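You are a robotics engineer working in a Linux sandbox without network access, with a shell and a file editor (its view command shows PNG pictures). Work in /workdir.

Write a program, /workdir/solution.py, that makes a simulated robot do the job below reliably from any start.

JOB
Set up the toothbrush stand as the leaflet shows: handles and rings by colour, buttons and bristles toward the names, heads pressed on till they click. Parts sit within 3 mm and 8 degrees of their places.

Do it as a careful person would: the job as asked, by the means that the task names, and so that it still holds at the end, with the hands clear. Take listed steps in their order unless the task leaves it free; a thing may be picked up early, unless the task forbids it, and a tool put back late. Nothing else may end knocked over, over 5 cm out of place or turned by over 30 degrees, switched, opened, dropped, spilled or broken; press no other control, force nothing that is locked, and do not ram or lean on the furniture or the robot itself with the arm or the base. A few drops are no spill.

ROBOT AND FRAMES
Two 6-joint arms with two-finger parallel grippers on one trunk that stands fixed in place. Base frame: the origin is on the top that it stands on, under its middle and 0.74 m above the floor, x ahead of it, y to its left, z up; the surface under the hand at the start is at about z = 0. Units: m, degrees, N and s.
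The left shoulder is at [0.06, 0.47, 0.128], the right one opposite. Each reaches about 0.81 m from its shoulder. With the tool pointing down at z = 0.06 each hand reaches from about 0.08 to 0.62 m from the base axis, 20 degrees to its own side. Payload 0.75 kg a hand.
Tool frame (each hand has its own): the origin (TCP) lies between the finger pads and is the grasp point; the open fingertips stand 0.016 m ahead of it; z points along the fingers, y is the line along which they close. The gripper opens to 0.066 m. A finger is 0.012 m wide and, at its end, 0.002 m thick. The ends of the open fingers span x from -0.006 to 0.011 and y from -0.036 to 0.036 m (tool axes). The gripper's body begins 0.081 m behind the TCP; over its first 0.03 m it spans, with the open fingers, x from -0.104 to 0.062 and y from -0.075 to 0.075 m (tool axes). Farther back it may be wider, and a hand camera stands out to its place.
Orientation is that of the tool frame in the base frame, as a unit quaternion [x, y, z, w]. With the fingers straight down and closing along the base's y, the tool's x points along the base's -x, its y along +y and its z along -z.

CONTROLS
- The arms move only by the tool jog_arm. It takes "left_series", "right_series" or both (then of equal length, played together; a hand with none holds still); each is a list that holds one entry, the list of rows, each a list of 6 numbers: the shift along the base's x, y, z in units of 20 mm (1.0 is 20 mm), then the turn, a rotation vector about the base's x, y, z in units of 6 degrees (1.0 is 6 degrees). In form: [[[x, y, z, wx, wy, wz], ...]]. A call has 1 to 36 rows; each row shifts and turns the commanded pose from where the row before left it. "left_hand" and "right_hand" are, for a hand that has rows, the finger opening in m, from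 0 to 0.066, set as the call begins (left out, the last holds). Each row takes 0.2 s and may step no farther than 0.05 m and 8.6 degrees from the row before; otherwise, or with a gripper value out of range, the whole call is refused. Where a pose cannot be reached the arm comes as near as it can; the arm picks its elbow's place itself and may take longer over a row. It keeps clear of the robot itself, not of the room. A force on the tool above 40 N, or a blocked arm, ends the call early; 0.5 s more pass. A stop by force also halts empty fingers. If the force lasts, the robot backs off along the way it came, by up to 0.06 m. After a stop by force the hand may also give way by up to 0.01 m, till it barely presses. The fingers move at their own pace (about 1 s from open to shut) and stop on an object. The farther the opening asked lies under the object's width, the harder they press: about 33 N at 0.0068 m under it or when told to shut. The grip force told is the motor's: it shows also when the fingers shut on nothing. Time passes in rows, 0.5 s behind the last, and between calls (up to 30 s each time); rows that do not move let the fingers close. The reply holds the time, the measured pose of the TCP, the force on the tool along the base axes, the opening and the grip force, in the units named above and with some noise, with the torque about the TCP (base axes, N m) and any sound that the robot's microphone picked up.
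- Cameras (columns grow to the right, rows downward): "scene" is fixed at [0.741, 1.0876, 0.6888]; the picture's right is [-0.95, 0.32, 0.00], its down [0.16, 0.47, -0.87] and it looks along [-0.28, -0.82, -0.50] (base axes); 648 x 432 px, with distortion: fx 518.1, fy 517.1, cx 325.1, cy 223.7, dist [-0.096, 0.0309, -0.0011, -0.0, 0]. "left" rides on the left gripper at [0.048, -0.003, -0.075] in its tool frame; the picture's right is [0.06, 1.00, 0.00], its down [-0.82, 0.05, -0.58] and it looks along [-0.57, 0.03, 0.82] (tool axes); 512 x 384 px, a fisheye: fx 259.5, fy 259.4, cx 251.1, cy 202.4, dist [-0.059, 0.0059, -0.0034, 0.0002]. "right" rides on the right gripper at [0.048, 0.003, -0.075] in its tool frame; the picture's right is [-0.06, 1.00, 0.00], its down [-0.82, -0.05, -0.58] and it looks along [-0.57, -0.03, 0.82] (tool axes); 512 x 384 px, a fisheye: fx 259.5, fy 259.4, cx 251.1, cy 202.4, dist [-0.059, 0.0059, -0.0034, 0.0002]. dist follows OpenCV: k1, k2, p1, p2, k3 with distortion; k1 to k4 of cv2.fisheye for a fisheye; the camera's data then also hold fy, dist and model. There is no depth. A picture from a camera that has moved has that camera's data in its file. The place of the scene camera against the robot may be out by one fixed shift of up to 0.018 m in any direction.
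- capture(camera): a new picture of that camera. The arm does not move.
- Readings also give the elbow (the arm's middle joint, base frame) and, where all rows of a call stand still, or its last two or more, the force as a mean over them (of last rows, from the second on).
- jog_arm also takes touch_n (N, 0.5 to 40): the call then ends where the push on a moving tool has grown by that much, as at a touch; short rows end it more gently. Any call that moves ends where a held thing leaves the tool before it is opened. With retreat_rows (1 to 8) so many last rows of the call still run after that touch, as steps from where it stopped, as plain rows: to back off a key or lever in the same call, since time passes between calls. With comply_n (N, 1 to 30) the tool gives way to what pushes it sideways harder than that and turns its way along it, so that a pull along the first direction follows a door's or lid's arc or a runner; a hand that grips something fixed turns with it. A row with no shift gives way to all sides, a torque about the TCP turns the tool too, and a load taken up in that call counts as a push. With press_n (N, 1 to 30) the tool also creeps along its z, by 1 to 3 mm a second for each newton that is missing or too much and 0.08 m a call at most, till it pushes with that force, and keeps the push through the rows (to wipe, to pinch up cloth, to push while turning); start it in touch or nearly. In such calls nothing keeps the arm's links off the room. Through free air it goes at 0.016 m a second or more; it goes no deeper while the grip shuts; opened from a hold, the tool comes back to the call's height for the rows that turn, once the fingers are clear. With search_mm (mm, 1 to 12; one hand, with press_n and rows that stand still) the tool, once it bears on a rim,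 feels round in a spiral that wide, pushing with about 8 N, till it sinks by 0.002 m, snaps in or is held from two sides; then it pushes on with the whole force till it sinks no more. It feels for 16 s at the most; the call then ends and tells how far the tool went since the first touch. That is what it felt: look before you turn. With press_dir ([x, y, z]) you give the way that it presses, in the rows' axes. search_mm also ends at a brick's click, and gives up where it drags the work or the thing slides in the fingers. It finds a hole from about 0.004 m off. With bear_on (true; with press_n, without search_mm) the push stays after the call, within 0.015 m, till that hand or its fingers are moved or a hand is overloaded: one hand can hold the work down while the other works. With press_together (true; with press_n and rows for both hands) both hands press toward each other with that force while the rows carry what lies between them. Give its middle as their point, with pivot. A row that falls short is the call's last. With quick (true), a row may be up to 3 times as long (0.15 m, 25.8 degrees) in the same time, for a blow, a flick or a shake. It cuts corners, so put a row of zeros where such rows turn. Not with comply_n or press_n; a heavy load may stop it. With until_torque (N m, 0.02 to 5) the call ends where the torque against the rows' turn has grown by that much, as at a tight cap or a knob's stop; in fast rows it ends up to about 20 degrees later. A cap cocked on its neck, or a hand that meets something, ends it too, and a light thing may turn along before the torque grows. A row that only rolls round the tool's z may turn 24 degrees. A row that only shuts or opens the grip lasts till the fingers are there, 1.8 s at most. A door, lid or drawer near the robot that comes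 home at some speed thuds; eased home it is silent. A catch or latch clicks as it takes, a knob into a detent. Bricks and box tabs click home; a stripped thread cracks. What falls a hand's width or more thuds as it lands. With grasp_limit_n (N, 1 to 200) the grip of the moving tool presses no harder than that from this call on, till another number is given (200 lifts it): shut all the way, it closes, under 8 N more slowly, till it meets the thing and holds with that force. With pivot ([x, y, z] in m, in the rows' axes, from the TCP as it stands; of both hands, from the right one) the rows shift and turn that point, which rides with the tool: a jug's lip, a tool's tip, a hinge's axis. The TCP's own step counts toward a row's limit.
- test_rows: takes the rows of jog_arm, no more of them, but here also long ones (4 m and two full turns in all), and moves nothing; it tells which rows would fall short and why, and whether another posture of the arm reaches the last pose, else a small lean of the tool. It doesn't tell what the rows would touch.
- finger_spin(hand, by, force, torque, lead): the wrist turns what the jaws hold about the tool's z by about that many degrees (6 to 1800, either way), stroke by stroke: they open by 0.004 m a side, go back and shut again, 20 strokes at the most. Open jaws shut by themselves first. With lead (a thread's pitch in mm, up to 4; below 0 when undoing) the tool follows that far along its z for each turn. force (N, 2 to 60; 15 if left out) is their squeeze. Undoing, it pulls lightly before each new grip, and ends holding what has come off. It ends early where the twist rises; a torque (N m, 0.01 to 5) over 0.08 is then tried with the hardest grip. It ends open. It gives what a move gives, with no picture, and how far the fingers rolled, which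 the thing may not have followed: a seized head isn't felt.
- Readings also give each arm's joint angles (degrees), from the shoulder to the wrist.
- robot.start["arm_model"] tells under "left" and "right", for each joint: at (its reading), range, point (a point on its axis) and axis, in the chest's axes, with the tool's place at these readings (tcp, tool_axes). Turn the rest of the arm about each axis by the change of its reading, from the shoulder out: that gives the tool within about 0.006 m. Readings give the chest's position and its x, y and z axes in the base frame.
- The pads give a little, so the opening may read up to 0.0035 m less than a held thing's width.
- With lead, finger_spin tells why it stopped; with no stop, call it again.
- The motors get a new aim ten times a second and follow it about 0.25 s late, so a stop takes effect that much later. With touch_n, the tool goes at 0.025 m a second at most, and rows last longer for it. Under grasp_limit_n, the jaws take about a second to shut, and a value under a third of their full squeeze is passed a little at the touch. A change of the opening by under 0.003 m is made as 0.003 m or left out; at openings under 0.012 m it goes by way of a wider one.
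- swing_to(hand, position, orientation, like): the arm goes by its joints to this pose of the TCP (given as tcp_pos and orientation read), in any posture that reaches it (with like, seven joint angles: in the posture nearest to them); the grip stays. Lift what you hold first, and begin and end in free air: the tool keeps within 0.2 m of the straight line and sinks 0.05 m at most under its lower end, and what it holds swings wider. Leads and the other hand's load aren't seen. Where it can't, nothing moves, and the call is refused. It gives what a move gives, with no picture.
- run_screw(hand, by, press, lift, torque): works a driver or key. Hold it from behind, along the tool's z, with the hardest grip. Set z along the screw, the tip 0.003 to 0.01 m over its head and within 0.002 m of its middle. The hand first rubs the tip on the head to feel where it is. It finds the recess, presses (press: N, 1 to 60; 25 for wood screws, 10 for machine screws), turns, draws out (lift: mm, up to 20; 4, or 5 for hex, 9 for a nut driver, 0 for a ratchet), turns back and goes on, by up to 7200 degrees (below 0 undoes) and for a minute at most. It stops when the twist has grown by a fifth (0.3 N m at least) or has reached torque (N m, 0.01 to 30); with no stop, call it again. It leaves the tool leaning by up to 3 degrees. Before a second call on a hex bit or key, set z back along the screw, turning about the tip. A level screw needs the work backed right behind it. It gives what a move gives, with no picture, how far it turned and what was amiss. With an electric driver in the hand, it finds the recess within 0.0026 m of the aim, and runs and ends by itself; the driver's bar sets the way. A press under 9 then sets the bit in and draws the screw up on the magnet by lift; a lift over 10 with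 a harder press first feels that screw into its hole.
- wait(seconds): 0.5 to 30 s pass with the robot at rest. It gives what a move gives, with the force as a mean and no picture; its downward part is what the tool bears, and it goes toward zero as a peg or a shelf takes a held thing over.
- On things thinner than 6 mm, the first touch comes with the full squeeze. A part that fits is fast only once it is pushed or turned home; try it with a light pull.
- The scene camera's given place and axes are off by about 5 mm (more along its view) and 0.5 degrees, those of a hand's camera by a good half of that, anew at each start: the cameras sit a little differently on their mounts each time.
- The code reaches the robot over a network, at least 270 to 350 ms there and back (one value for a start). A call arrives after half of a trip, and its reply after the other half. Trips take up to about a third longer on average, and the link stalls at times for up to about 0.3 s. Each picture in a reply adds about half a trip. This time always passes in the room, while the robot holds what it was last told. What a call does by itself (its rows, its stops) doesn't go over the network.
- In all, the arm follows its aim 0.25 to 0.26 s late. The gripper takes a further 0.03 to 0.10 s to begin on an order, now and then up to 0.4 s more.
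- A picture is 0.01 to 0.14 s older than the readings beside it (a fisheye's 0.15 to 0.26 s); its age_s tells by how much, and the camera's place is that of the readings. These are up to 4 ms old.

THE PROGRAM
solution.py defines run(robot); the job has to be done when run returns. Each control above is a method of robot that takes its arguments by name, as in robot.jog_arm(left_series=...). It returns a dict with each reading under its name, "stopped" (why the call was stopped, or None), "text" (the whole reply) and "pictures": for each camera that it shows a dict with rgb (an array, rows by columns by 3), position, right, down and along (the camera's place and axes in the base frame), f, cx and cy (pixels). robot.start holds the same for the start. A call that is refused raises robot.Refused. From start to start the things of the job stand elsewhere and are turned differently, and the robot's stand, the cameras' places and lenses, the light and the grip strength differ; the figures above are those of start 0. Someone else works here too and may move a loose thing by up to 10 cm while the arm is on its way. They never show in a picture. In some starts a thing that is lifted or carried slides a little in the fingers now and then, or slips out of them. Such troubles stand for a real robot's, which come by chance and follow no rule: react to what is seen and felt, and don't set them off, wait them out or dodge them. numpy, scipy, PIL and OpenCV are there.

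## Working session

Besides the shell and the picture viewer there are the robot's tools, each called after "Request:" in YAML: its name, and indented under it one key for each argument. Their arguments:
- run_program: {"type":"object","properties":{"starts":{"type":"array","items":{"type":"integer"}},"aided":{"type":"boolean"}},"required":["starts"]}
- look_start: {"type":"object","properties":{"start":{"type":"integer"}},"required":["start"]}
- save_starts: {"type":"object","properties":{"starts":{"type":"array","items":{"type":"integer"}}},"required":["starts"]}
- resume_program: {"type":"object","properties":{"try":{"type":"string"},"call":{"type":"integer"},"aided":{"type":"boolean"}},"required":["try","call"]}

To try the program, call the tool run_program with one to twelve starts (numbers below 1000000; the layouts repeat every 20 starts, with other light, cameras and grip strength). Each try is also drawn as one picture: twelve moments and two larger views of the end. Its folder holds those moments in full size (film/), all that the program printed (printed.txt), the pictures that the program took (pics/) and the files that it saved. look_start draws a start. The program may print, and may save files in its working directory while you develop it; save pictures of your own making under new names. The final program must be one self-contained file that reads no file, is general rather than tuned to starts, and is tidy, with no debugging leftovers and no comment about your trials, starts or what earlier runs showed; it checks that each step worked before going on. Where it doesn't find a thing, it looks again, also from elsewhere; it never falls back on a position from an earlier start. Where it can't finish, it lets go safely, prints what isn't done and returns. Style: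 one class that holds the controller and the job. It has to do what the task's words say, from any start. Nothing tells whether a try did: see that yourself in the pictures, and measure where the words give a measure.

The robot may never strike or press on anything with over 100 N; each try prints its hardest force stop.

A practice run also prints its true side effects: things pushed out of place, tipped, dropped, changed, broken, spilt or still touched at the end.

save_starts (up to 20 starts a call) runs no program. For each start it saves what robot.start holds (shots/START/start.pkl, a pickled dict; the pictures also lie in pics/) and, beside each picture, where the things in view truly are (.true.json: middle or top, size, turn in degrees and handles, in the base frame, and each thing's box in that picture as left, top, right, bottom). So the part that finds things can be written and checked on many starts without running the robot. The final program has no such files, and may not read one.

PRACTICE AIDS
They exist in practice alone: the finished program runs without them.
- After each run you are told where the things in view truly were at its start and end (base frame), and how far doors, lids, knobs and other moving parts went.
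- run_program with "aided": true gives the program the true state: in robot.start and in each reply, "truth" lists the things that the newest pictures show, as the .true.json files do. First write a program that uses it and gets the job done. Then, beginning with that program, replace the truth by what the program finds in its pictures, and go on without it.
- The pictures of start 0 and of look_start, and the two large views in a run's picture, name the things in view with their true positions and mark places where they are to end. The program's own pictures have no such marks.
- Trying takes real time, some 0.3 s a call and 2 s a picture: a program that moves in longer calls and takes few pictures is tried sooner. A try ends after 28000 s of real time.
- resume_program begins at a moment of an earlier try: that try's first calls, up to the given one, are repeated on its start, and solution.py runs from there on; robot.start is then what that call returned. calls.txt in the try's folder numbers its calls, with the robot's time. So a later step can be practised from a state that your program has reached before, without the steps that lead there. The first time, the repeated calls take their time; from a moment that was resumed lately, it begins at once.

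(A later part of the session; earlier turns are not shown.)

Request:
run_program:
  starts: [300,301,302,303,304,305,306,307,308,309]

```text
start 300: the program ran to its end; ended at 2247 s after 831 calls; force stops 0; side effects: none; picture: runs/048_start300/film.png
truly, at the start (base frame, m): toothbrush stand middle [0.45, -0.105, 0.015], turned 69.0 degrees; teal brush handle middle [0.364, -0.315, 0.08], turned 76.0 degrees; teal marker ring middle [0.569, 0.119, 0.004], turned -133.0 degrees; blue brush handle middle [0.484, -0.314, 0.08], turned 99.0 degrees; blue marker ring middle [0.354, 0.192, 0.016], turned -147.0 degrees; pink brush handle middle [0.304, -0.316, 0.08], turned 84.0 degrees; pink marker ring middle [0.64, 0.149, 0.004], turned -26.0 degrees; yellow brush handle middle [0.424, -0.315, 0.08], turned 106.0 degrees; yellow marker ring middle [0.463, 0.192, 0.016], turned 122.0 degrees; green rinse cup middle [0.453, 0.344, 0.038], turned -28.0 degrees; fresh brush head middle [0.553, 0.261, 0.052], turned 95.0 degrees; fresh brush head middle [0.494, 0.255, 0.052], turned 95.0 degrees; fresh brush head middle [0.434, 0.25, 0.052], turned 95.0 degrees; fresh brush head middle [0.374, 0.245, 0.052], turned 95.0 degrees; leaflet middle [0.177, 0.051, 0.133], turned 96.0 degrees; handle block middle [0.394, -0.315, 0.012], turned 90.0 degrees
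truly, at the end (base frame, m): toothbrush stand middle [0.45, -0.105, 0.015], turned 69.0 degrees; teal brush handle middle [0.405, -0.222, 0.084], turned 67.0 degrees; teal marker ring middle [0.405, -0.222, 0.132], turned 174.0 degrees; blue brush handle middle [0.425, -0.17, 0.084], turned 67.0 degrees; blue marker ring middle [0.425, -0.17, 0.132], turned 79.0 degrees; pink brush handle middle [0.445, -0.118, 0.084], turned 71.0 degrees; pink marker ring middle [0.445, -0.118, 0.132], turned -80.0 degrees; yellow brush handle middle [0.464, -0.068, 0.084], turned 72.0 degrees; yellow marker ring middle [0.464, -0.067, 0.132], turned 2.0 degrees; green rinse cup middle [0.49, 0.0, 0.048], turned 176.0 degrees; fresh brush head middle [0.407, -0.223, 0.178], turned 69.0 degrees; fresh brush head middle [0.427, -0.171, 0.179], turned 69.0 degrees; fresh brush head middle [0.466, -0.068, 0.178], turned 70.0 degrees; fresh brush head middle [0.447, -0.119, 0.178], turned 69.0 degrees
Setback: something is not where it was

start 301: the program ran to its end; ended at 1980 s after 654 calls; force stops 0; side effects: none; picture: runs/048_start301/film.png
truly, at the start (base frame, m): toothbrush stand middle [0.134, 0.042, 0.015], turned 101.0 degrees; teal brush handle middle [0.307, 0.331, 0.08], turned -97.0 degrees; teal marker ring middle [0.056, -0.173, 0.016], turned -89.0 degrees; blue brush handle middle [0.188, 0.317, 0.08], turned -74.0 degrees; blue marker ring middle [0.233, -0.079, 0.004], turned -39.0 degrees; pink brush handle middle [0.366, 0.338, 0.08], turned -89.0 degrees; pink marker ring middle [0.02, -0.147, 0.016], turned -122.0 degrees; yellow brush handle middle [0.247, 0.324, 0.08], turned -67.0 degrees; yellow marker ring middle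 [0.153, -0.155, 0.016], turned -172.0 degrees; green rinse cup middle [0.3, -0.257, 0.038], turned -171.0 degrees; fresh brush head middle [-0.006, -0.229, 0.052], turned -89.0 degrees; fresh brush head middle [0.054, -0.228, 0.052], turned -89.0 degrees; fresh brush head middle [0.114, -0.227, 0.052], turned -89.0 degrees; fresh brush head middle [0.174, -0.226, 0.052], turned -89.0 degrees; leaflet middle [0.441, 0.048, 0.133], turned -89.0 degrees; handle block middle [0.277, 0.328, 0.012], turned -83.0 degrees
truly, at the end (base frame, m): toothbrush stand middle [0.134, 0.042, 0.015], turned 101.0 degrees; teal brush handle middle [0.159, -0.08, 0.084], turned 99.0 degrees; teal marker ring middle [0.158, -0.08, 0.132], turned -6.0 degrees; blue brush handle middle [0.148, -0.027, 0.084], turned 101.0 degrees; blue marker ring middle [0.148, -0.026, 0.132], turned -14.0 degrees; pink brush handle middle [0.137, 0.027, 0.084], turned 100.0 degrees; pink marker ring middle [0.137, 0.027, 0.132], turned 124.0 degrees; yellow brush handle middle [0.125, 0.081, 0.084], turned 101.0 degrees; yellow marker ring middle [0.125, 0.082, 0.132], turned 161.0 degrees; green rinse cup middle [0.111, 0.152, 0.048], turned -104.0 degrees; fresh brush head middle [0.14, 0.027, 0.178], turned 101.0 degrees; fresh brush head middle [0.15, -0.026, 0.178], turned 102.0 degrees; fresh brush head middle [0.161, -0.079, 0.178], turned 101.0 degrees; fresh brush head middle [0.127, 0.082, 0.178], turned 101.0 degrees

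start 302: the program ran to its end; ended at 2076 s after 700 calls; force stops 0; side effects: none; picture: runs/048_start302/film.png
truly, at the start (base frame, m): toothbrush stand middle [0.122, -0.047, 0.015], turned 83.0 degrees; teal brush handle middle [0.026, -0.284, 0.08], turned 79.0 degrees; teal marker ring middle [0.12, 0.241, 0.008], turned 13.0 degrees; blue brush handle middle [0.146, -0.278, 0.08], turned 102.0 degrees; blue marker ring middle [-0.074, 0.089, 0.004], turned -154.0 degrees; pink brush handle middle [-0.034, -0.287, 0.08], turned 87.0 degrees; pink marker ring middle [0.269, 0.089, 0.004], turned 45.0 degrees; yellow brush handle middle [0.086, -0.281, 0.08], turned 109.0 degrees; yellow marker ring middle [0.063, 0.257, 0.016], turned -53.0 degrees; green rinse cup middle [0.273, 0.291, 0.038], turned -41.0 degrees; fresh brush head middle [0.174, 0.344, 0.052], turned 98.0 degrees; fresh brush head middle [0.115, 0.335, 0.052], turned 98.0 degrees; fresh brush head middle [0.055, 0.327, 0.052], turned 98.0 degrees; fresh brush head middle [-0.004, 0.319, 0.052], turned 98.0 degrees; peg board middle [0.087, 0.303, 0.014], turned 98.0 degrees; handle block middle [0.056, -0.282, 0.012], turned 93.0 degrees
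truly, at the end (base frame, m): toothbrush stand middle [0.122, -0.047, 0.015], turned 83.0 degrees; teal brush handle middle [0.106, -0.171, 0.084], turned 84.0 degrees; teal marker ring middle [0.107, -0.171, 0.132], turned -28.0 degrees; blue brush handle middle [0.114, -0.117, 0.084], turned 80.0 degrees; blue marker ring middle [0.114, -0.117, 0.132], turned -133.0 degrees; pink brush handle middle [0.12, -0.063, 0.084], turned 81.0 degrees; pink marker ring middle [0.12, -0.062, 0.132], turned 77.0 degrees; yellow brush handle middle [0.127, -0.007, 0.084], turned 85.0 degrees; yellow marker ring middle [0.127, -0.008, 0.132], turned 112.0 degrees; green rinse cup middle [0.135, 0.064, 0.048], turned -164.0 degrees; fresh brush head middle [0.129, -0.008, 0.178], turned 84.0 degrees; fresh brush head middle [0.109, -0.171, 0.179], turned 84.0 degrees; fresh brush head middle [0.116, -0.117, 0.179], turned 85.0 degrees; fresh brush head middle [0.122, -0.063, 0.178], turned 86.0 degrees

start 303: the program ran to its end; ended at 2063 s after 696 calls; force stops 0; side effects: none; picture: runs/048_start303/film.png
truly, at the start (base frame, m): toothbrush stand middle [0.151, -0.069, 0.015], turned -87.0 degrees; teal brush handle middle [0.17, 0.194, 0.08], turned -131.0 degrees; teal marker ring middle [0.145, -0.269, 0.016], turned -82.0 degrees; blue brush handle middle [0.063, 0.249, 0.08], turned -108.0 degrees; blue marker ring middle [0.258, -0.283, 0.016], turned 33.0 degrees; pink brush handle middle [0.223, 0.167, 0.08], turned -123.0 degrees; pink marker ring middle [0.017, -0.156, 0.004], turned -116.0 degrees; yellow brush handle middle [0.116, 0.222, 0.08], turned -101.0 degrees; yellow marker ring middle [0.194, -0.269, 0.016],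 turned 45.0 degrees; green rinse cup middle [0.353, -0.409, 0.038], turned -1.0 degrees; fresh brush head middle [0.058, -0.333, 0.052], turned -90.0 degrees; fresh brush head middle [0.118, -0.333, 0.052], turned -90.0 degrees; fresh brush head middle [0.178, -0.333, 0.052], turned -90.0 degrees; fresh brush head middle [0.238, -0.333, 0.052], turned -90.0 degrees; peg board middle [0.15, -0.305, 0.014], turned -90.0 degrees; leaflet middle [0.461, -0.046, 0.133], turned -86.0 degrees
truly, at the end (base frame, m): toothbrush stand middle [0.151, -0.069, 0.015], turned -87.0 degrees; teal brush handle middle [0.145, 0.057, 0.084], turned -85.0 degrees; teal marker ring middle [0.145, 0.056, 0.132], turned 57.0 degrees; blue brush handle middle [0.147, 0.002, 0.084], turned -87.0 degrees; blue marker ring middle [0.147, 0.001, 0.132], turned -154.0 degrees; pink brush handle middle [0.151, -0.054, 0.084], turned -91.0 degrees; pink marker ring middle [0.151, -0.054, 0.132], turned -100.0 degrees; yellow brush handle middle [0.153, -0.108, 0.084], turned -88.0 degrees; yellow marker ring middle [0.153, -0.108, 0.132], turned 116.0 degrees; green rinse cup middle [0.156, -0.18, 0.048], turned -40.0 degrees; fresh brush head middle [0.145, 0.001, 0.178], turned -89.0 degrees; fresh brush head middle [0.143, 0.057, 0.178], turned -89.0 degrees; fresh brush head middle [0.151, -0.108, 0.179], turned -87.0 degrees; fresh brush head middle [0.148, -0.054, 0.178], turned -88.0 degrees

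start 304: the program ran to its end; ended at 2146 s after 746 calls; force stops 0; side effects: none; picture: runs/048_start304/film.png
truly, at the start (base frame, m): toothbrush stand middle [0.113, -0.04, 0.015], turned 85.0 degrees; teal brush handle middle [0.106, -0.281, 0.08], turned 70.0 degrees; teal marker ring middle [0.156, 0.179, 0.004], turned 143.0 degrees; blue brush handle middle [0.225, -0.294, 0.08], turned 93.0 degrees; blue marker ring middle [-0.042, 0.287, 0.008], turned 81.0 degrees; pink brush handle middle [0.046, -0.275, 0.08], turned 78.0 degrees; pink marker ring middle [0.208, 0.232, 0.016], turned 0.0 degrees; yellow brush handle middle [0.166, -0.288, 0.08], turned 100.0 degrees; yellow marker ring middle [0.045, 0.186, 0.004], turned 73.0 degrees; green rinse cup middle [0.231, 0.166, 0.038], turned 105.0 degrees; fresh brush head middle [0.188, 0.313, 0.052], turned 86.0 degrees; fresh brush head middle [0.128, 0.317, 0.052], turned 86.0 degrees; fresh brush head middle [0.068, 0.321, 0.052], turned 86.0 degrees; fresh brush head middle [0.009, 0.325, 0.052], turned 86.0 degrees; handle block middle [0.136, -0.284, 0.012], turned 84.0 degrees; peg board middle [0.094, 0.291, 0.014], turned 86.0 degrees
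truly, at the end (base frame, m): toothbrush stand middle [0.113, -0.04, 0.015], turned 85.0 degrees; teal brush handle middle [0.103, -0.165, 0.084], turned 84.0 degrees; teal marker ring middle [0.103, -0.164, 0.132], turned 75.0 degrees; blue brush handle middle [0.107, -0.109, 0.084], turned 84.0 degrees; blue marker ring middle [0.108, -0.109, 0.132], turned 51.0 degrees; pink brush handle middle [0.111, -0.055, 0.084], turned 87.0 degrees; pink marker ring middle [0.111, -0.055, 0.132], turned -139.0 degrees; yellow brush handle middle [0.117, 0.0, 0.084], turned 83.0 degrees; yellow marker ring middle [0.116, 0.0, 0.132], turned 23.0 degrees; green rinse cup middle [0.122, 0.072, 0.048], turned 23.0 degrees; fresh brush head middle [0.105, -0.165, 0.179], turned 86.0 degrees; fresh brush head middle [0.11, -0.109, 0.178], turned 86.0 degrees; fresh brush head middle [0.114, -0.055, 0.178], turned 85.0 degrees; fresh brush head middle [0.119, 0.0, 0.178], turned 86.0 degrees
Setback: the left arm fell short

start 305: the program ran to its end; ended at 2478 s after 878 calls; force stops 0; side effects: none; picture: runs/048_start305/film.png
truly, at the start (base frame, m): toothbrush stand middle [0.462, 0.004, 0.015], turned 149.0 degrees; teal brush handle middle [0.379, -0.323, 0.08], turned 77.0 degrees; teal marker ring middle [0.486, 0.211, 0.016], turned 65.0 degrees; blue brush handle middle [0.499, -0.321, 0.08], turned 100.0 degrees; blue marker ring middle [0.307, 0.158, 0.009], turned -131.0 degrees; pink brush handle middle [0.319, -0.324, 0.08], turned 85.0 degrees; pink marker ring middle [0.614, 0.239, 0.004], turned 119.0 degrees; yellow brush handle middle [0.439, -0.322, 0.08], turned 107.0 degrees; yellow marker ring middle [0.386,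 0.171, 0.016], turned 134.0 degrees; green rinse cup middle [0.413, 0.329, 0.038], turned -70.0 degrees; fresh brush head middle [0.53, 0.245, 0.052], turned 90.0 degrees; fresh brush head middle [0.47, 0.245, 0.052], turned 90.0 degrees; fresh brush head middle [0.41, 0.244, 0.052], turned 90.0 degrees; fresh brush head middle [0.35, 0.244, 0.052], turned 90.0 degrees; peg board middle [0.438, 0.217, 0.014], turned 90.0 degrees; leaflet middle [0.169, -0.036, 0.133], turned 91.0 degrees
truly, at the end (base frame, m): toothbrush stand middle [0.462, 0.004, 0.015], turned 149.0 degrees; teal brush handle middle [0.569, -0.061, 0.084], turned 147.0 degrees; teal marker ring middle [0.569, -0.061, 0.132], turned -138.0 degrees; blue brush handle middle [0.521, -0.033, 0.084], turned 149.0 degrees; blue marker ring middle [0.522, -0.033, 0.132], turned -63.0 degrees; pink brush handle middle [0.475, -0.004, 0.084], turned 149.0 degrees; pink marker ring middle [0.474, -0.004, 0.132], turned 177.0 degrees; yellow brush handle middle [0.428, 0.024, 0.084], turned 146.0 degrees; yellow marker ring middle [0.428, 0.023, 0.132], turned 27.0 degrees; green rinse cup middle [0.366, 0.061, 0.048], turned 24.0 degrees; fresh brush head middle [0.429, 0.026, 0.178], turned 149.0 degrees; fresh brush head middle [0.476, -0.002, 0.178], turned 149.0 degrees; fresh brush head middle [0.57, -0.059, 0.178], turned 149.0 degrees; fresh brush head middle [0.522, -0.031, 0.178], turned 150.0 degrees

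start 306: the program ran to its end; ended at 2188 s after 717 calls; force stops 0; side effects: none; picture: runs/048_start306/film.png
truly, at the start (base frame, m): toothbrush stand middle [0.218, -0.054, 0.015], turned -56.0 degrees; teal brush handle middle [0.088, -0.316, 0.08], turned 51.0 degrees; teal marker ring middle [0.185, 0.173, 0.016], turned 138.0 degrees; blue brush handle middle [0.197, -0.367, 0.08], turned 74.0 degrees; blue marker ring middle [0.025, 0.075, 0.004], turned -56.0 degrees; pink marker ring middle [0.277, 0.142, 0.004], turned -165.0 degrees; yellow brush handle middle [0.143, -0.342, 0.08], turned 81.0 degrees; yellow marker ring middle [0.103, 0.201, 0.016], turned 51.0 degrees; green rinse cup middle [0.122, 0.326, 0.038], turned -179.0 degrees; fresh brush head middle [0.224, 0.241, 0.052], turned 90.0 degrees; fresh brush head middle [0.164, 0.241, 0.052], turned 90.0 degrees; fresh brush head middle [0.104, 0.24, 0.052], turned 90.0 degrees; fresh brush head middle [0.044, 0.24, 0.052], turned 90.0 degrees; peg board middle [0.132, 0.213, 0.014], turned 90.0 degrees; handle block middle [0.116, -0.329, 0.012], turned 65.0 degrees
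truly, at the end (base frame, m): toothbrush stand middle [0.265, -0.109, 0.015], turned -56.0 degrees; teal brush handle middle [0.196, -0.006, 0.084], turned -57.0 degrees; teal marker ring middle [0.196, -0.007, 0.132], turned 101.0 degrees; blue brush handle middle [0.226, -0.051, 0.084], turned -55.0 degrees; blue marker ring middle [0.226, -0.05, 0.132], turned 47.0 degrees; pink brush handle middle [0.258, -0.097, 0.084], turned -55.0 degrees; pink marker ring middle [0.258, -0.096, 0.132], turned 120.0 degrees; yellow brush handle middle [0.288, -0.143, 0.084], turned -56.0 degrees; yellow marker ring middle [0.288, -0.143, 0.132], turned -80.0 degrees; green rinse cup middle [0.328, -0.202, 0.048], turned -81.0 degrees; fresh brush head middle [0.194, -0.007, 0.178], turned -58.0 degrees; fresh brush head middle [0.286, -0.144, 0.178], turned -56.0 degrees; fresh brush head middle [0.256, -0.098, 0.178], turned -55.0 degrees; fresh brush head middle [0.224, -0.052, 0.178], turned -56.0 degrees
Setback: something is not where it was

start 307: the program ran to its end; ended at 2109 s after 718 calls; force stops 0; side effects: none; picture: runs/048_start307/film.png
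truly, at the start (base frame, m): toothbrush stand middle [0.134, 0.035, 0.015], turned -91.0 degrees; teal brush handle middle [0.193, 0.306, 0.08], turned -84.0 degrees; teal marker ring middle [0.052, -0.133, 0.004], turned 143.0 degrees; blue brush handle middle [0.08, 0.265, 0.08], turned -61.0 degrees; blue marker ring middle [0.219, -0.246, 0.016], turned 8.0 degrees; pink brush handle middle [0.249, 0.327, 0.08], turned -76.0 degrees; pink marker ring middle [0.032, -0.181, 0.004], turned 70.0 degrees; yellow brush handle middle [0.137, 0.286, 0.08], turned -54.0 degrees; yellow marker ring middle [0.183, -0.201, 0.016], turned -114.0 degrees; green rinse cup middle [0.207, -0.378, 0.038], turned -54.0 degrees; fresh brush head middle [0.058, -0.283, 0.052], turned -90.0 degrees; fresh brush head middle [0.118, -0.283, 0.052], turned -90.0 degrees; fresh brush head middle [0.178, -0.283, 0.052], turned -90.0 degrees; fresh brush head middle [0.238, -0.283, 0.052], turned -90.0 degrees; peg board middle [0.15, -0.255, 0.014], turned -90.0 degrees; handle block middle [0.165, 0.296, 0.012], turned -70.0 degrees
truly, at the end (base frame, m): toothbrush stand middle [0.134, 0.035, 0.015], turned -91.0 degrees; teal brush handle middle [0.135, 0.16, 0.084], turned -93.0 degrees; teal marker ring middle [0.135, 0.161, 0.132], turned 44.0 degrees; blue brush handle middle [0.135, 0.105, 0.084], turned -90.0 degrees; blue marker ring middle [0.136, 0.104, 0.132], turned 160.0 degrees; pink brush handle middle [0.135, 0.05, 0.084], turned -93.0 degrees; pink marker ring middle [0.135, 0.05, 0.132], turned -3.0 degrees; yellow brush handle middle [0.134, -0.004, 0.084], turned -89.0 degrees; yellow marker ring middle [0.134, -0.004, 0.132], turned -159.0 degrees; green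 rinse cup middle [0.132, -0.077, 0.048], turned 95.0 degrees; fresh brush head middle [0.133, 0.05, 0.178], turned -92.0 degrees; fresh brush head middle [0.132, -0.004, 0.178], turned -91.0 degrees; fresh brush head middle [0.133, 0.161, 0.178], turned -92.0 degrees; fresh brush head middle [0.133, 0.105, 0.178], turned -91.0 degrees

start 308: the program ran to its end; ended at 2188 s after 734 calls; force stops 0; side effects: none; picture: runs/048_start308/film.png
truly, at the start (base frame, m): toothbrush stand middle [0.188, -0.037, 0.015], turned -101.0 degrees; teal brush handle middle [0.296, 0.233, 0.08], turned -114.0 degrees; teal marker ring middle [0.066, -0.123, 0.004], turned 64.0 degrees; blue brush handle middle [0.178, 0.254, 0.08], turned -91.0 degrees; blue marker ring middle [0.275, -0.23, 0.004], turned 18.0 degrees; pink brush handle middle [0.355, 0.223, 0.08], turned -106.0 degrees; pink marker ring middle [0.022, -0.203, 0.004], turned 101.0 degrees; yellow brush handle middle [0.237, 0.244, 0.08], turned -84.0 degrees; yellow marker ring middle [0.05, -0.164, 0.004], turned 159.0 degrees; green rinse cup middle [0.312, -0.433, 0.038], turned -56.0 degrees; fresh brush head middle [0.058, -0.333, 0.052], turned -90.0 degrees; fresh brush head middle [0.118, -0.333, 0.052], turned -90.0 degrees; fresh brush head middle [0.178, -0.333, 0.052], turned -90.0 degrees; fresh brush head middle [0.238, -0.333, 0.052], turned -90.0 degrees; peg board middle [0.15, -0.305, 0.014], turned -90.0 degrees; leaflet middle [0.444, -0.152, 0.133], turned -85.0 degrees
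truly, at the end (base frame, m): toothbrush stand middle [0.188, -0.037, 0.015], turned -101.0 degrees; teal brush handle middle [0.213, 0.086, 0.084], turned -100.0 degrees; teal marker ring middle [0.213, 0.085, 0.132], turned 57.0 degrees; blue brush handle middle [0.202, 0.032, 0.084], turned -102.0 degrees; blue marker ring middle [0.202, 0.031, 0.132], turned 27.0 degrees; pink brush handle middle [0.191, -0.023, 0.084], turned -98.0 degrees; pink marker ring middle [0.19, -0.023, 0.132], turned 160.0 degrees; yellow brush handle middle [0.179, -0.077, 0.084], turned -102.0 degrees; yellow marker ring middle [0.179, -0.077, 0.132], turned -100.0 degrees; green rinse cup middle [0.166, -0.147, 0.048], turned 118.0 degrees; fresh brush head middle [0.211, 0.086, 0.178], turned -100.0 degrees; fresh brush head middle [0.177, -0.076, 0.178], turned -102.0 degrees; fresh brush head middle [0.189, -0.023, 0.179], turned -101.0 degrees; fresh brush head middle [0.2, 0.032, 0.178], turned -102.0 degrees

start 309: the program ran to its end; ended at 3303 s after 1108 calls; force stops 0; side effects: none; picture: runs/048_start309/film.png
truly, at the start (base frame, m): toothbrush stand middle [0.412, -0.074, 0.015], turned 122.0 degrees; teal brush handle middle [0.336, -0.421, 0.08], turned 77.0 degrees; teal marker ring middle [0.476, 0.147, 0.016], turned 25.0 degrees; blue brush handle middle [0.456, -0.419, 0.08], turned 100.0 degrees; blue marker ring middle [0.136, 0.119, 0.004], turned -113.0 degrees; pink brush handle middle [0.276, -0.421, 0.08], turned 85.0 degrees; pink marker ring middle [0.544, 0.134, 0.016], turned -92.0 degrees; yellow brush handle middle [0.396, -0.42, 0.08], turned 107.0 degrees; yellow marker ring middle [0.363, 0.158, 0.016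], turned -91.0 degrees; green rinse cup middle [0.249, 0.264, 0.038], turned 31.0 degrees; fresh brush head middle [0.52, 0.196, 0.052], turned 91.0 degrees; fresh brush head middle [0.461, 0.194, 0.052], turned 91.0 degrees; fresh brush head middle [0.401, 0.193, 0.052], turned 91.0 degrees; fresh brush head middle [0.341, 0.191, 0.052], turned 91.0 degrees; peg board middle [0.429, 0.165, 0.014], turned 91.0 degrees; leaflet middle [0.171, -0.138, 0.133], turned 92.0 degrees
truly, at the end (base frame, m): toothbrush stand middle [0.412, -0.074, 0.015], turned 122.0 degrees; teal brush handle middle [0.479, -0.18, 0.084], turned 122.0 degrees; teal marker ring middle [0.479, -0.18, 0.132], turned -42.0 degrees; blue brush handle middle [0.449, -0.134, 0.084], turned 120.0 degrees; blue marker ring middle [0.45, -0.133, 0.132], turned -78.0 degrees; pink brush handle middle [0.42, -0.088, 0.084], turned 124.0 degrees; pink marker ring middle [0.419, -0.088, 0.132], turned -174.0 degrees; yellow brush handle middle [0.391, -0.04, 0.084], turned 123.0 degrees; yellow marker ring middle [0.391, -0.04, 0.132], turned 68.0 degrees; green rinse cup middle [0.352, 0.02, 0.048], turned -152.0 degrees; fresh brush head middle [0.451, -0.132, 0.178], turned 122.0 degrees; fresh brush head middle [0.421, -0.086, 0.178], turned 122.0 degrees; fresh brush head middle [0.481, -0.179, 0.178], turned 123.0 degrees; fresh brush head middle [0.393, -0.039, 0.178], turned 123.0 degrees; handle block middle [0.363, -0.421, 0.012], turned 91.0 degrees
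Setback: no room to work on the head
Setback: something is not where it was
Setback: no way to handle the head
Setback: no way to handle the head
Setback: no way to reach the head
```

View /workdir/runs/048_start309/film.png

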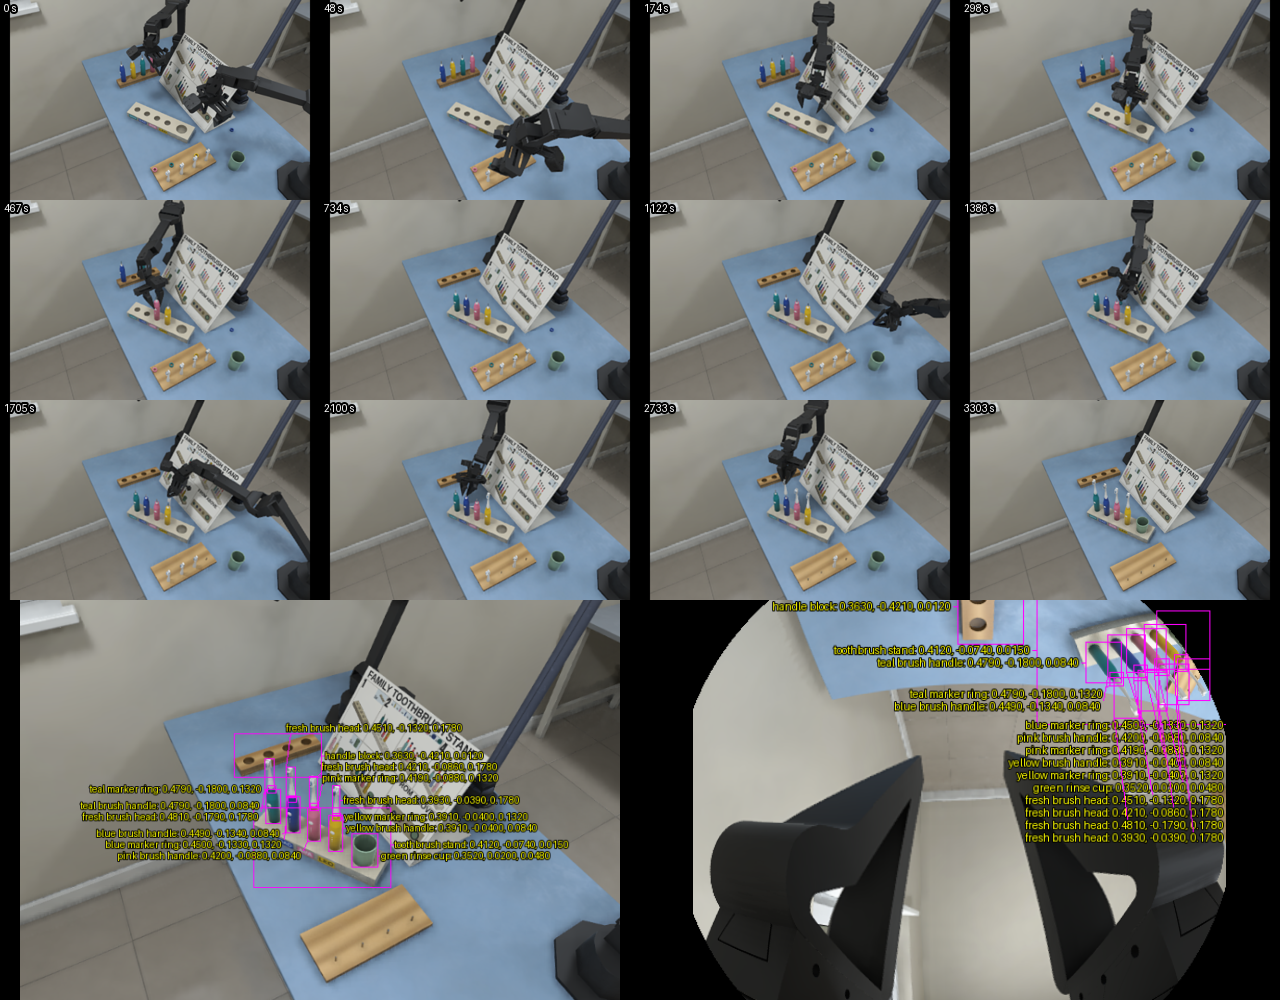

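```bash
cd /workdir && ls runs/048_start309 && cat runs/048_start309/printed.txt && head -30 runs/048_start309/calls.txt && cat src/80_job.py
```

```text
calls.txt
film
film.png
pics
printed.txt
solution.py
Setback: no room to work on the head
Setback: something is not where it was
Setback: no way to handle the head
Setback: no way to handle the head
Setback: no way to reach the head
1 1.9 s jog_arm
2 5.7 s jog_arm
3 7.7 s jog_arm
4 11.4 s jog_arm
5 18.4 s jog_arm
6 18.7 s capture
7 25.5 s jog_arm
8 25.9 s capture
9 26.8 s capture
10 32.4 s jog_arm
11 32.8 s capture
12 39.4 s jog_arm
13 39.7 s capture
14 48.3 s jog_arm
15 49.6 s jog_arm
16 50.0 s capture
17 56.1 s jog_arm
18 61.6 s jog_arm
19 62.0 s capture
20 69.2 s jog_arm
21 69.6 s capture
22 78.3 s jog_arm
23 82.8 s jog_arm
24 83.1 s capture
25 121.3 s jog_arm
26 124.2 s jog_arm
27 131.5 s jog_arm
28 131.9 s capture
29 138.7 s jog_arm
30 139.0 s capture

    # ------------------------------------------------------------ the job

    @staticmethod
    def is_seen(part):
        return part.fits > 0 and part.missed < 3

    def is_known(self, part):
        return self.is_seen(part) and (part.facing > 1 or part.kind not in FACED)

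    def in_place(self, part):
        if part.lost or part.hand or part.holder.lost or not self.is_known(part):
            return False
        aside, above, lean, turned = self.offset(part)
        if part.kind == 'head':
            allowed = np.clip(6 * DEG - abs(self.twist(part)) / 2, 2 * DEG, 8 * DEG) + 1.5 * DEG * part.failures
            return part.clicked and abs(turned) < min(allowed, 8 * DEG - abs(self.twist(part)) / 2)
        if any(rider.clicked for rider in self.riders(part)):
            return True
        return aside < 0.0025 and above < 0.0025 and lean < 5 * DEG and abs(turned) < (3.5 + part.failures) * DEG

    def is_due(self, part):
        """Whether all is in place that has to be there before this part."""
        if part.holder is self.stand:
            return True
        return self.in_place(part.holder) and (part.kind == 'ring' or self.in_place(self.rings[self.handles.index(part.holder)]))

    def persist(self, step, *arguments, tries=4):
        """Repeats a step after setbacks; tells whether it came to its end."""
        troubled = False
        for _ in range(tries):
            try:
                if troubled:
                    self.recover()
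                step(*arguments)
                return True
            except (Setback, ValueError) as setback:
                self.note(setback)
                troubled = True
                self.setbacks += 1
        return False

    def note(self, setback):
        print('Setback:', setback)

    def bring(self, part):
        """Works on a part till it is seen in its place."""
        for _ in range(6):
            self.locate()
            if part.lost or part.holder.lost:
                return
            whim = min(0.15 * self.setbacks, 1)
            if not part.hand:
                self.study(part)
                if self.in_place(part):
                    return
                steady = is_lying(part.T) or (part.kind in ('ring', 'cup') and not self.engaged(part, 0.008))
                if steady and self.setbacks > 2 and not self.starts(part):
                    self.rake(part)
                    continue
                self.pick(part, self.plan(part, whim))
            plan = self.plan(part, whim, to_goal=part.tries < 2 or self.setbacks % 2)
            if plan.seated:
                self.fit_in(part, plan.target)
            else:
                self.set_down(part, plan.target)

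    def put_aside(self, part):
        """Frees the hand of a part that could not be brought to its place."""
        if part.hand and self.engaged(part, 0.008):
            self.ease_off(part.hand)
            self.let_go(part, self.where(part), SLIDE_IN_SEAT, part.holder)
        elif part.hand:
            self.set_down(part, self.plan(part, 1, to_goal=False).target, forced=True)

    def inspect(self, handle):
        """Looks anew at the button of a handle in its place, since later work may have turned it."""
        self.locate()
        if self.in_place(handle):
            handle.facing = 2
            self.loosen(handle, JOSTLE)
            self.study(handle)

    def steps(self):
        """The parts, step by step as the leaflet lists them; within a step the far places come first."""
        worker = SHOULDER[self.hands_for(self.stand.T[:3, 3])[0]]
        handles = sorted(self.handles, key=lambda handle: -np.linalg.norm(self.goal(handle)[:3, 3] - worker))
        for head, handle in zip(self.heads, handles):
            head.holder, head.seat = handle, HEAD_SEAT * UP
        return [handles, [self.rings[self.handles.index(handle)] for handle in handles], self.heads, [self.cup]]

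    def assemble(self, parts):
        """Brings those of these parts to their places that are not there, in their order."""
        for _, part in product(range(3), parts):
            if part.failures < 4 and self.is_due(part) and not self.in_place(part):
                if any(arm.load not in (None, part) for arm in self.arms.values()):
                    continue
                self.setbacks = 2 * part.failures
                self.given_up = [thing for thing in self.given_up if thing is not part]
                for arm in self.arms.values():
                    arm.barred = []
                self.persist(self.bring, part, tries=6)
                self.persist(self.put_aside, part, tries=6)
                part.failures += not self.in_place(part)

    def do_job(self):
        if not self.persist(self.survey):
            print('Nothing is done: the stand cannot be found.')
            return
        for hand in HANDS:
            self.persist(self.calibrate, hand)
        steps, parts = self.steps(), []
        for step in steps:
            if step is self.heads:
                self.persist(self.pair_heads, steps[0])
            parts += step
            self.assemble(parts)
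        for handle in self.handles:
            self.persist(self.inspect, handle)
        self.assemble(parts)
        for hand in HANDS:
            self.persist(self.park, hand)
        for part in parts:
            if not self.in_place(part):
                print('Not done:', part.name, '' if part.holder is self.stand else 'on the ' + part.holder.name)


def run(robot):
    ToothbrushJob(robot).do_job()
```

```bash
cd /workdir && ls runs/048_start309/pics | grep png | wc -l; ls runs/048_start309/pics | grep png | tail -5; ls runs/048_start309/pics | grep scene.png | wc -l; cat dev/sheet.py; df -h /workdir | tail -1
```

```text
316
981_right.png
983_right.png
985_left.png
988_right.png
993_right.png
2
import sys,glob,cv2,numpy as np
run=sys.argv[1]; ims=[]
for n in sys.argv[2:]:
    p=glob.glob(f'/workdir/runs/{run}/pics/{int(n):03d}_*.png')[0]
    im=cv2.resize(cv2.imread(p),(512,384)); cv2.putText(im,p.split('/')[-1],(5,20),0,0.6,(0,255,255),2); ims.append(im)
while len(ims)%3: ims.append(np.zeros_like(ims[0]))
cv2.imwrite('/tmp/s.png',np.vstack([np.hstack(ims[i:i+3]) for i in range(0,len(ims),3)]))
/dev/vda        252G   14G   68G  18% /
```

View /workdir/runs/048_start306/film.png

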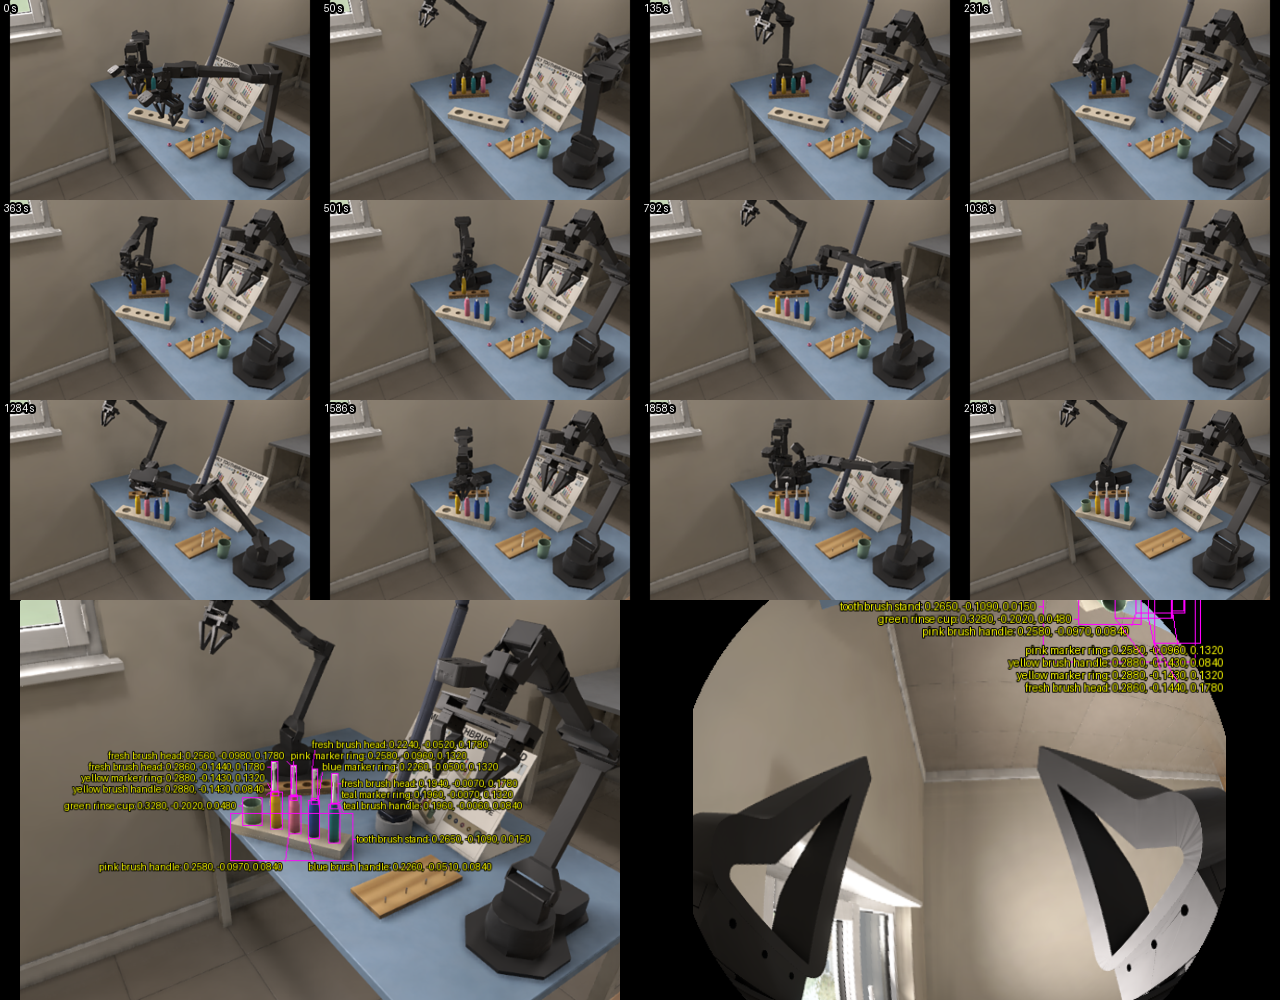

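```bash
cd /workdir && python3 - <<'E'
import glob,re,cv2,numpy as np
run='runs/048_start309'
t={int(l.split()[0]):float(l.split()[1]) for l in open(run+'/calls.txt') if l[0].isdigit()}
ps=sorted(glob.glob(run+'/pics/*.png'),key=lambda p:int(p.split('/')[-1].split('_')[0]))
ps=[p for p in ps if t.get(int(p.split('/')[-1].split('_')[0]),0)>1450]
print(len(ps))
sel=[ps[int(i)] for i in np.linspace(0,len(ps)-1,42)]
ims=[]
for p in sel:
    n=int(p.split('/')[-1].split('_')[0])
    im=cv2.resize(cv2.imread(p),(256,192)); cv2.putText(im,f"{p.split('/')[-1][:-4]} {t[n]:.0f}s",(3,14),0,0.45,(0,255,255),1); ims.append(im)
cv2.imwrite('/tmp/s.png',np.vstack([np.hstack(ims[i:i+6]) for i in range(0,42,6)]))
ks=sorted(t); print([(k,t[k],round(t[k]-t[k-1])) for k in ks[1:] if t[k]-t[k-1]>25])
E
```

```text
169
[(25, 121.3, 38)]
```

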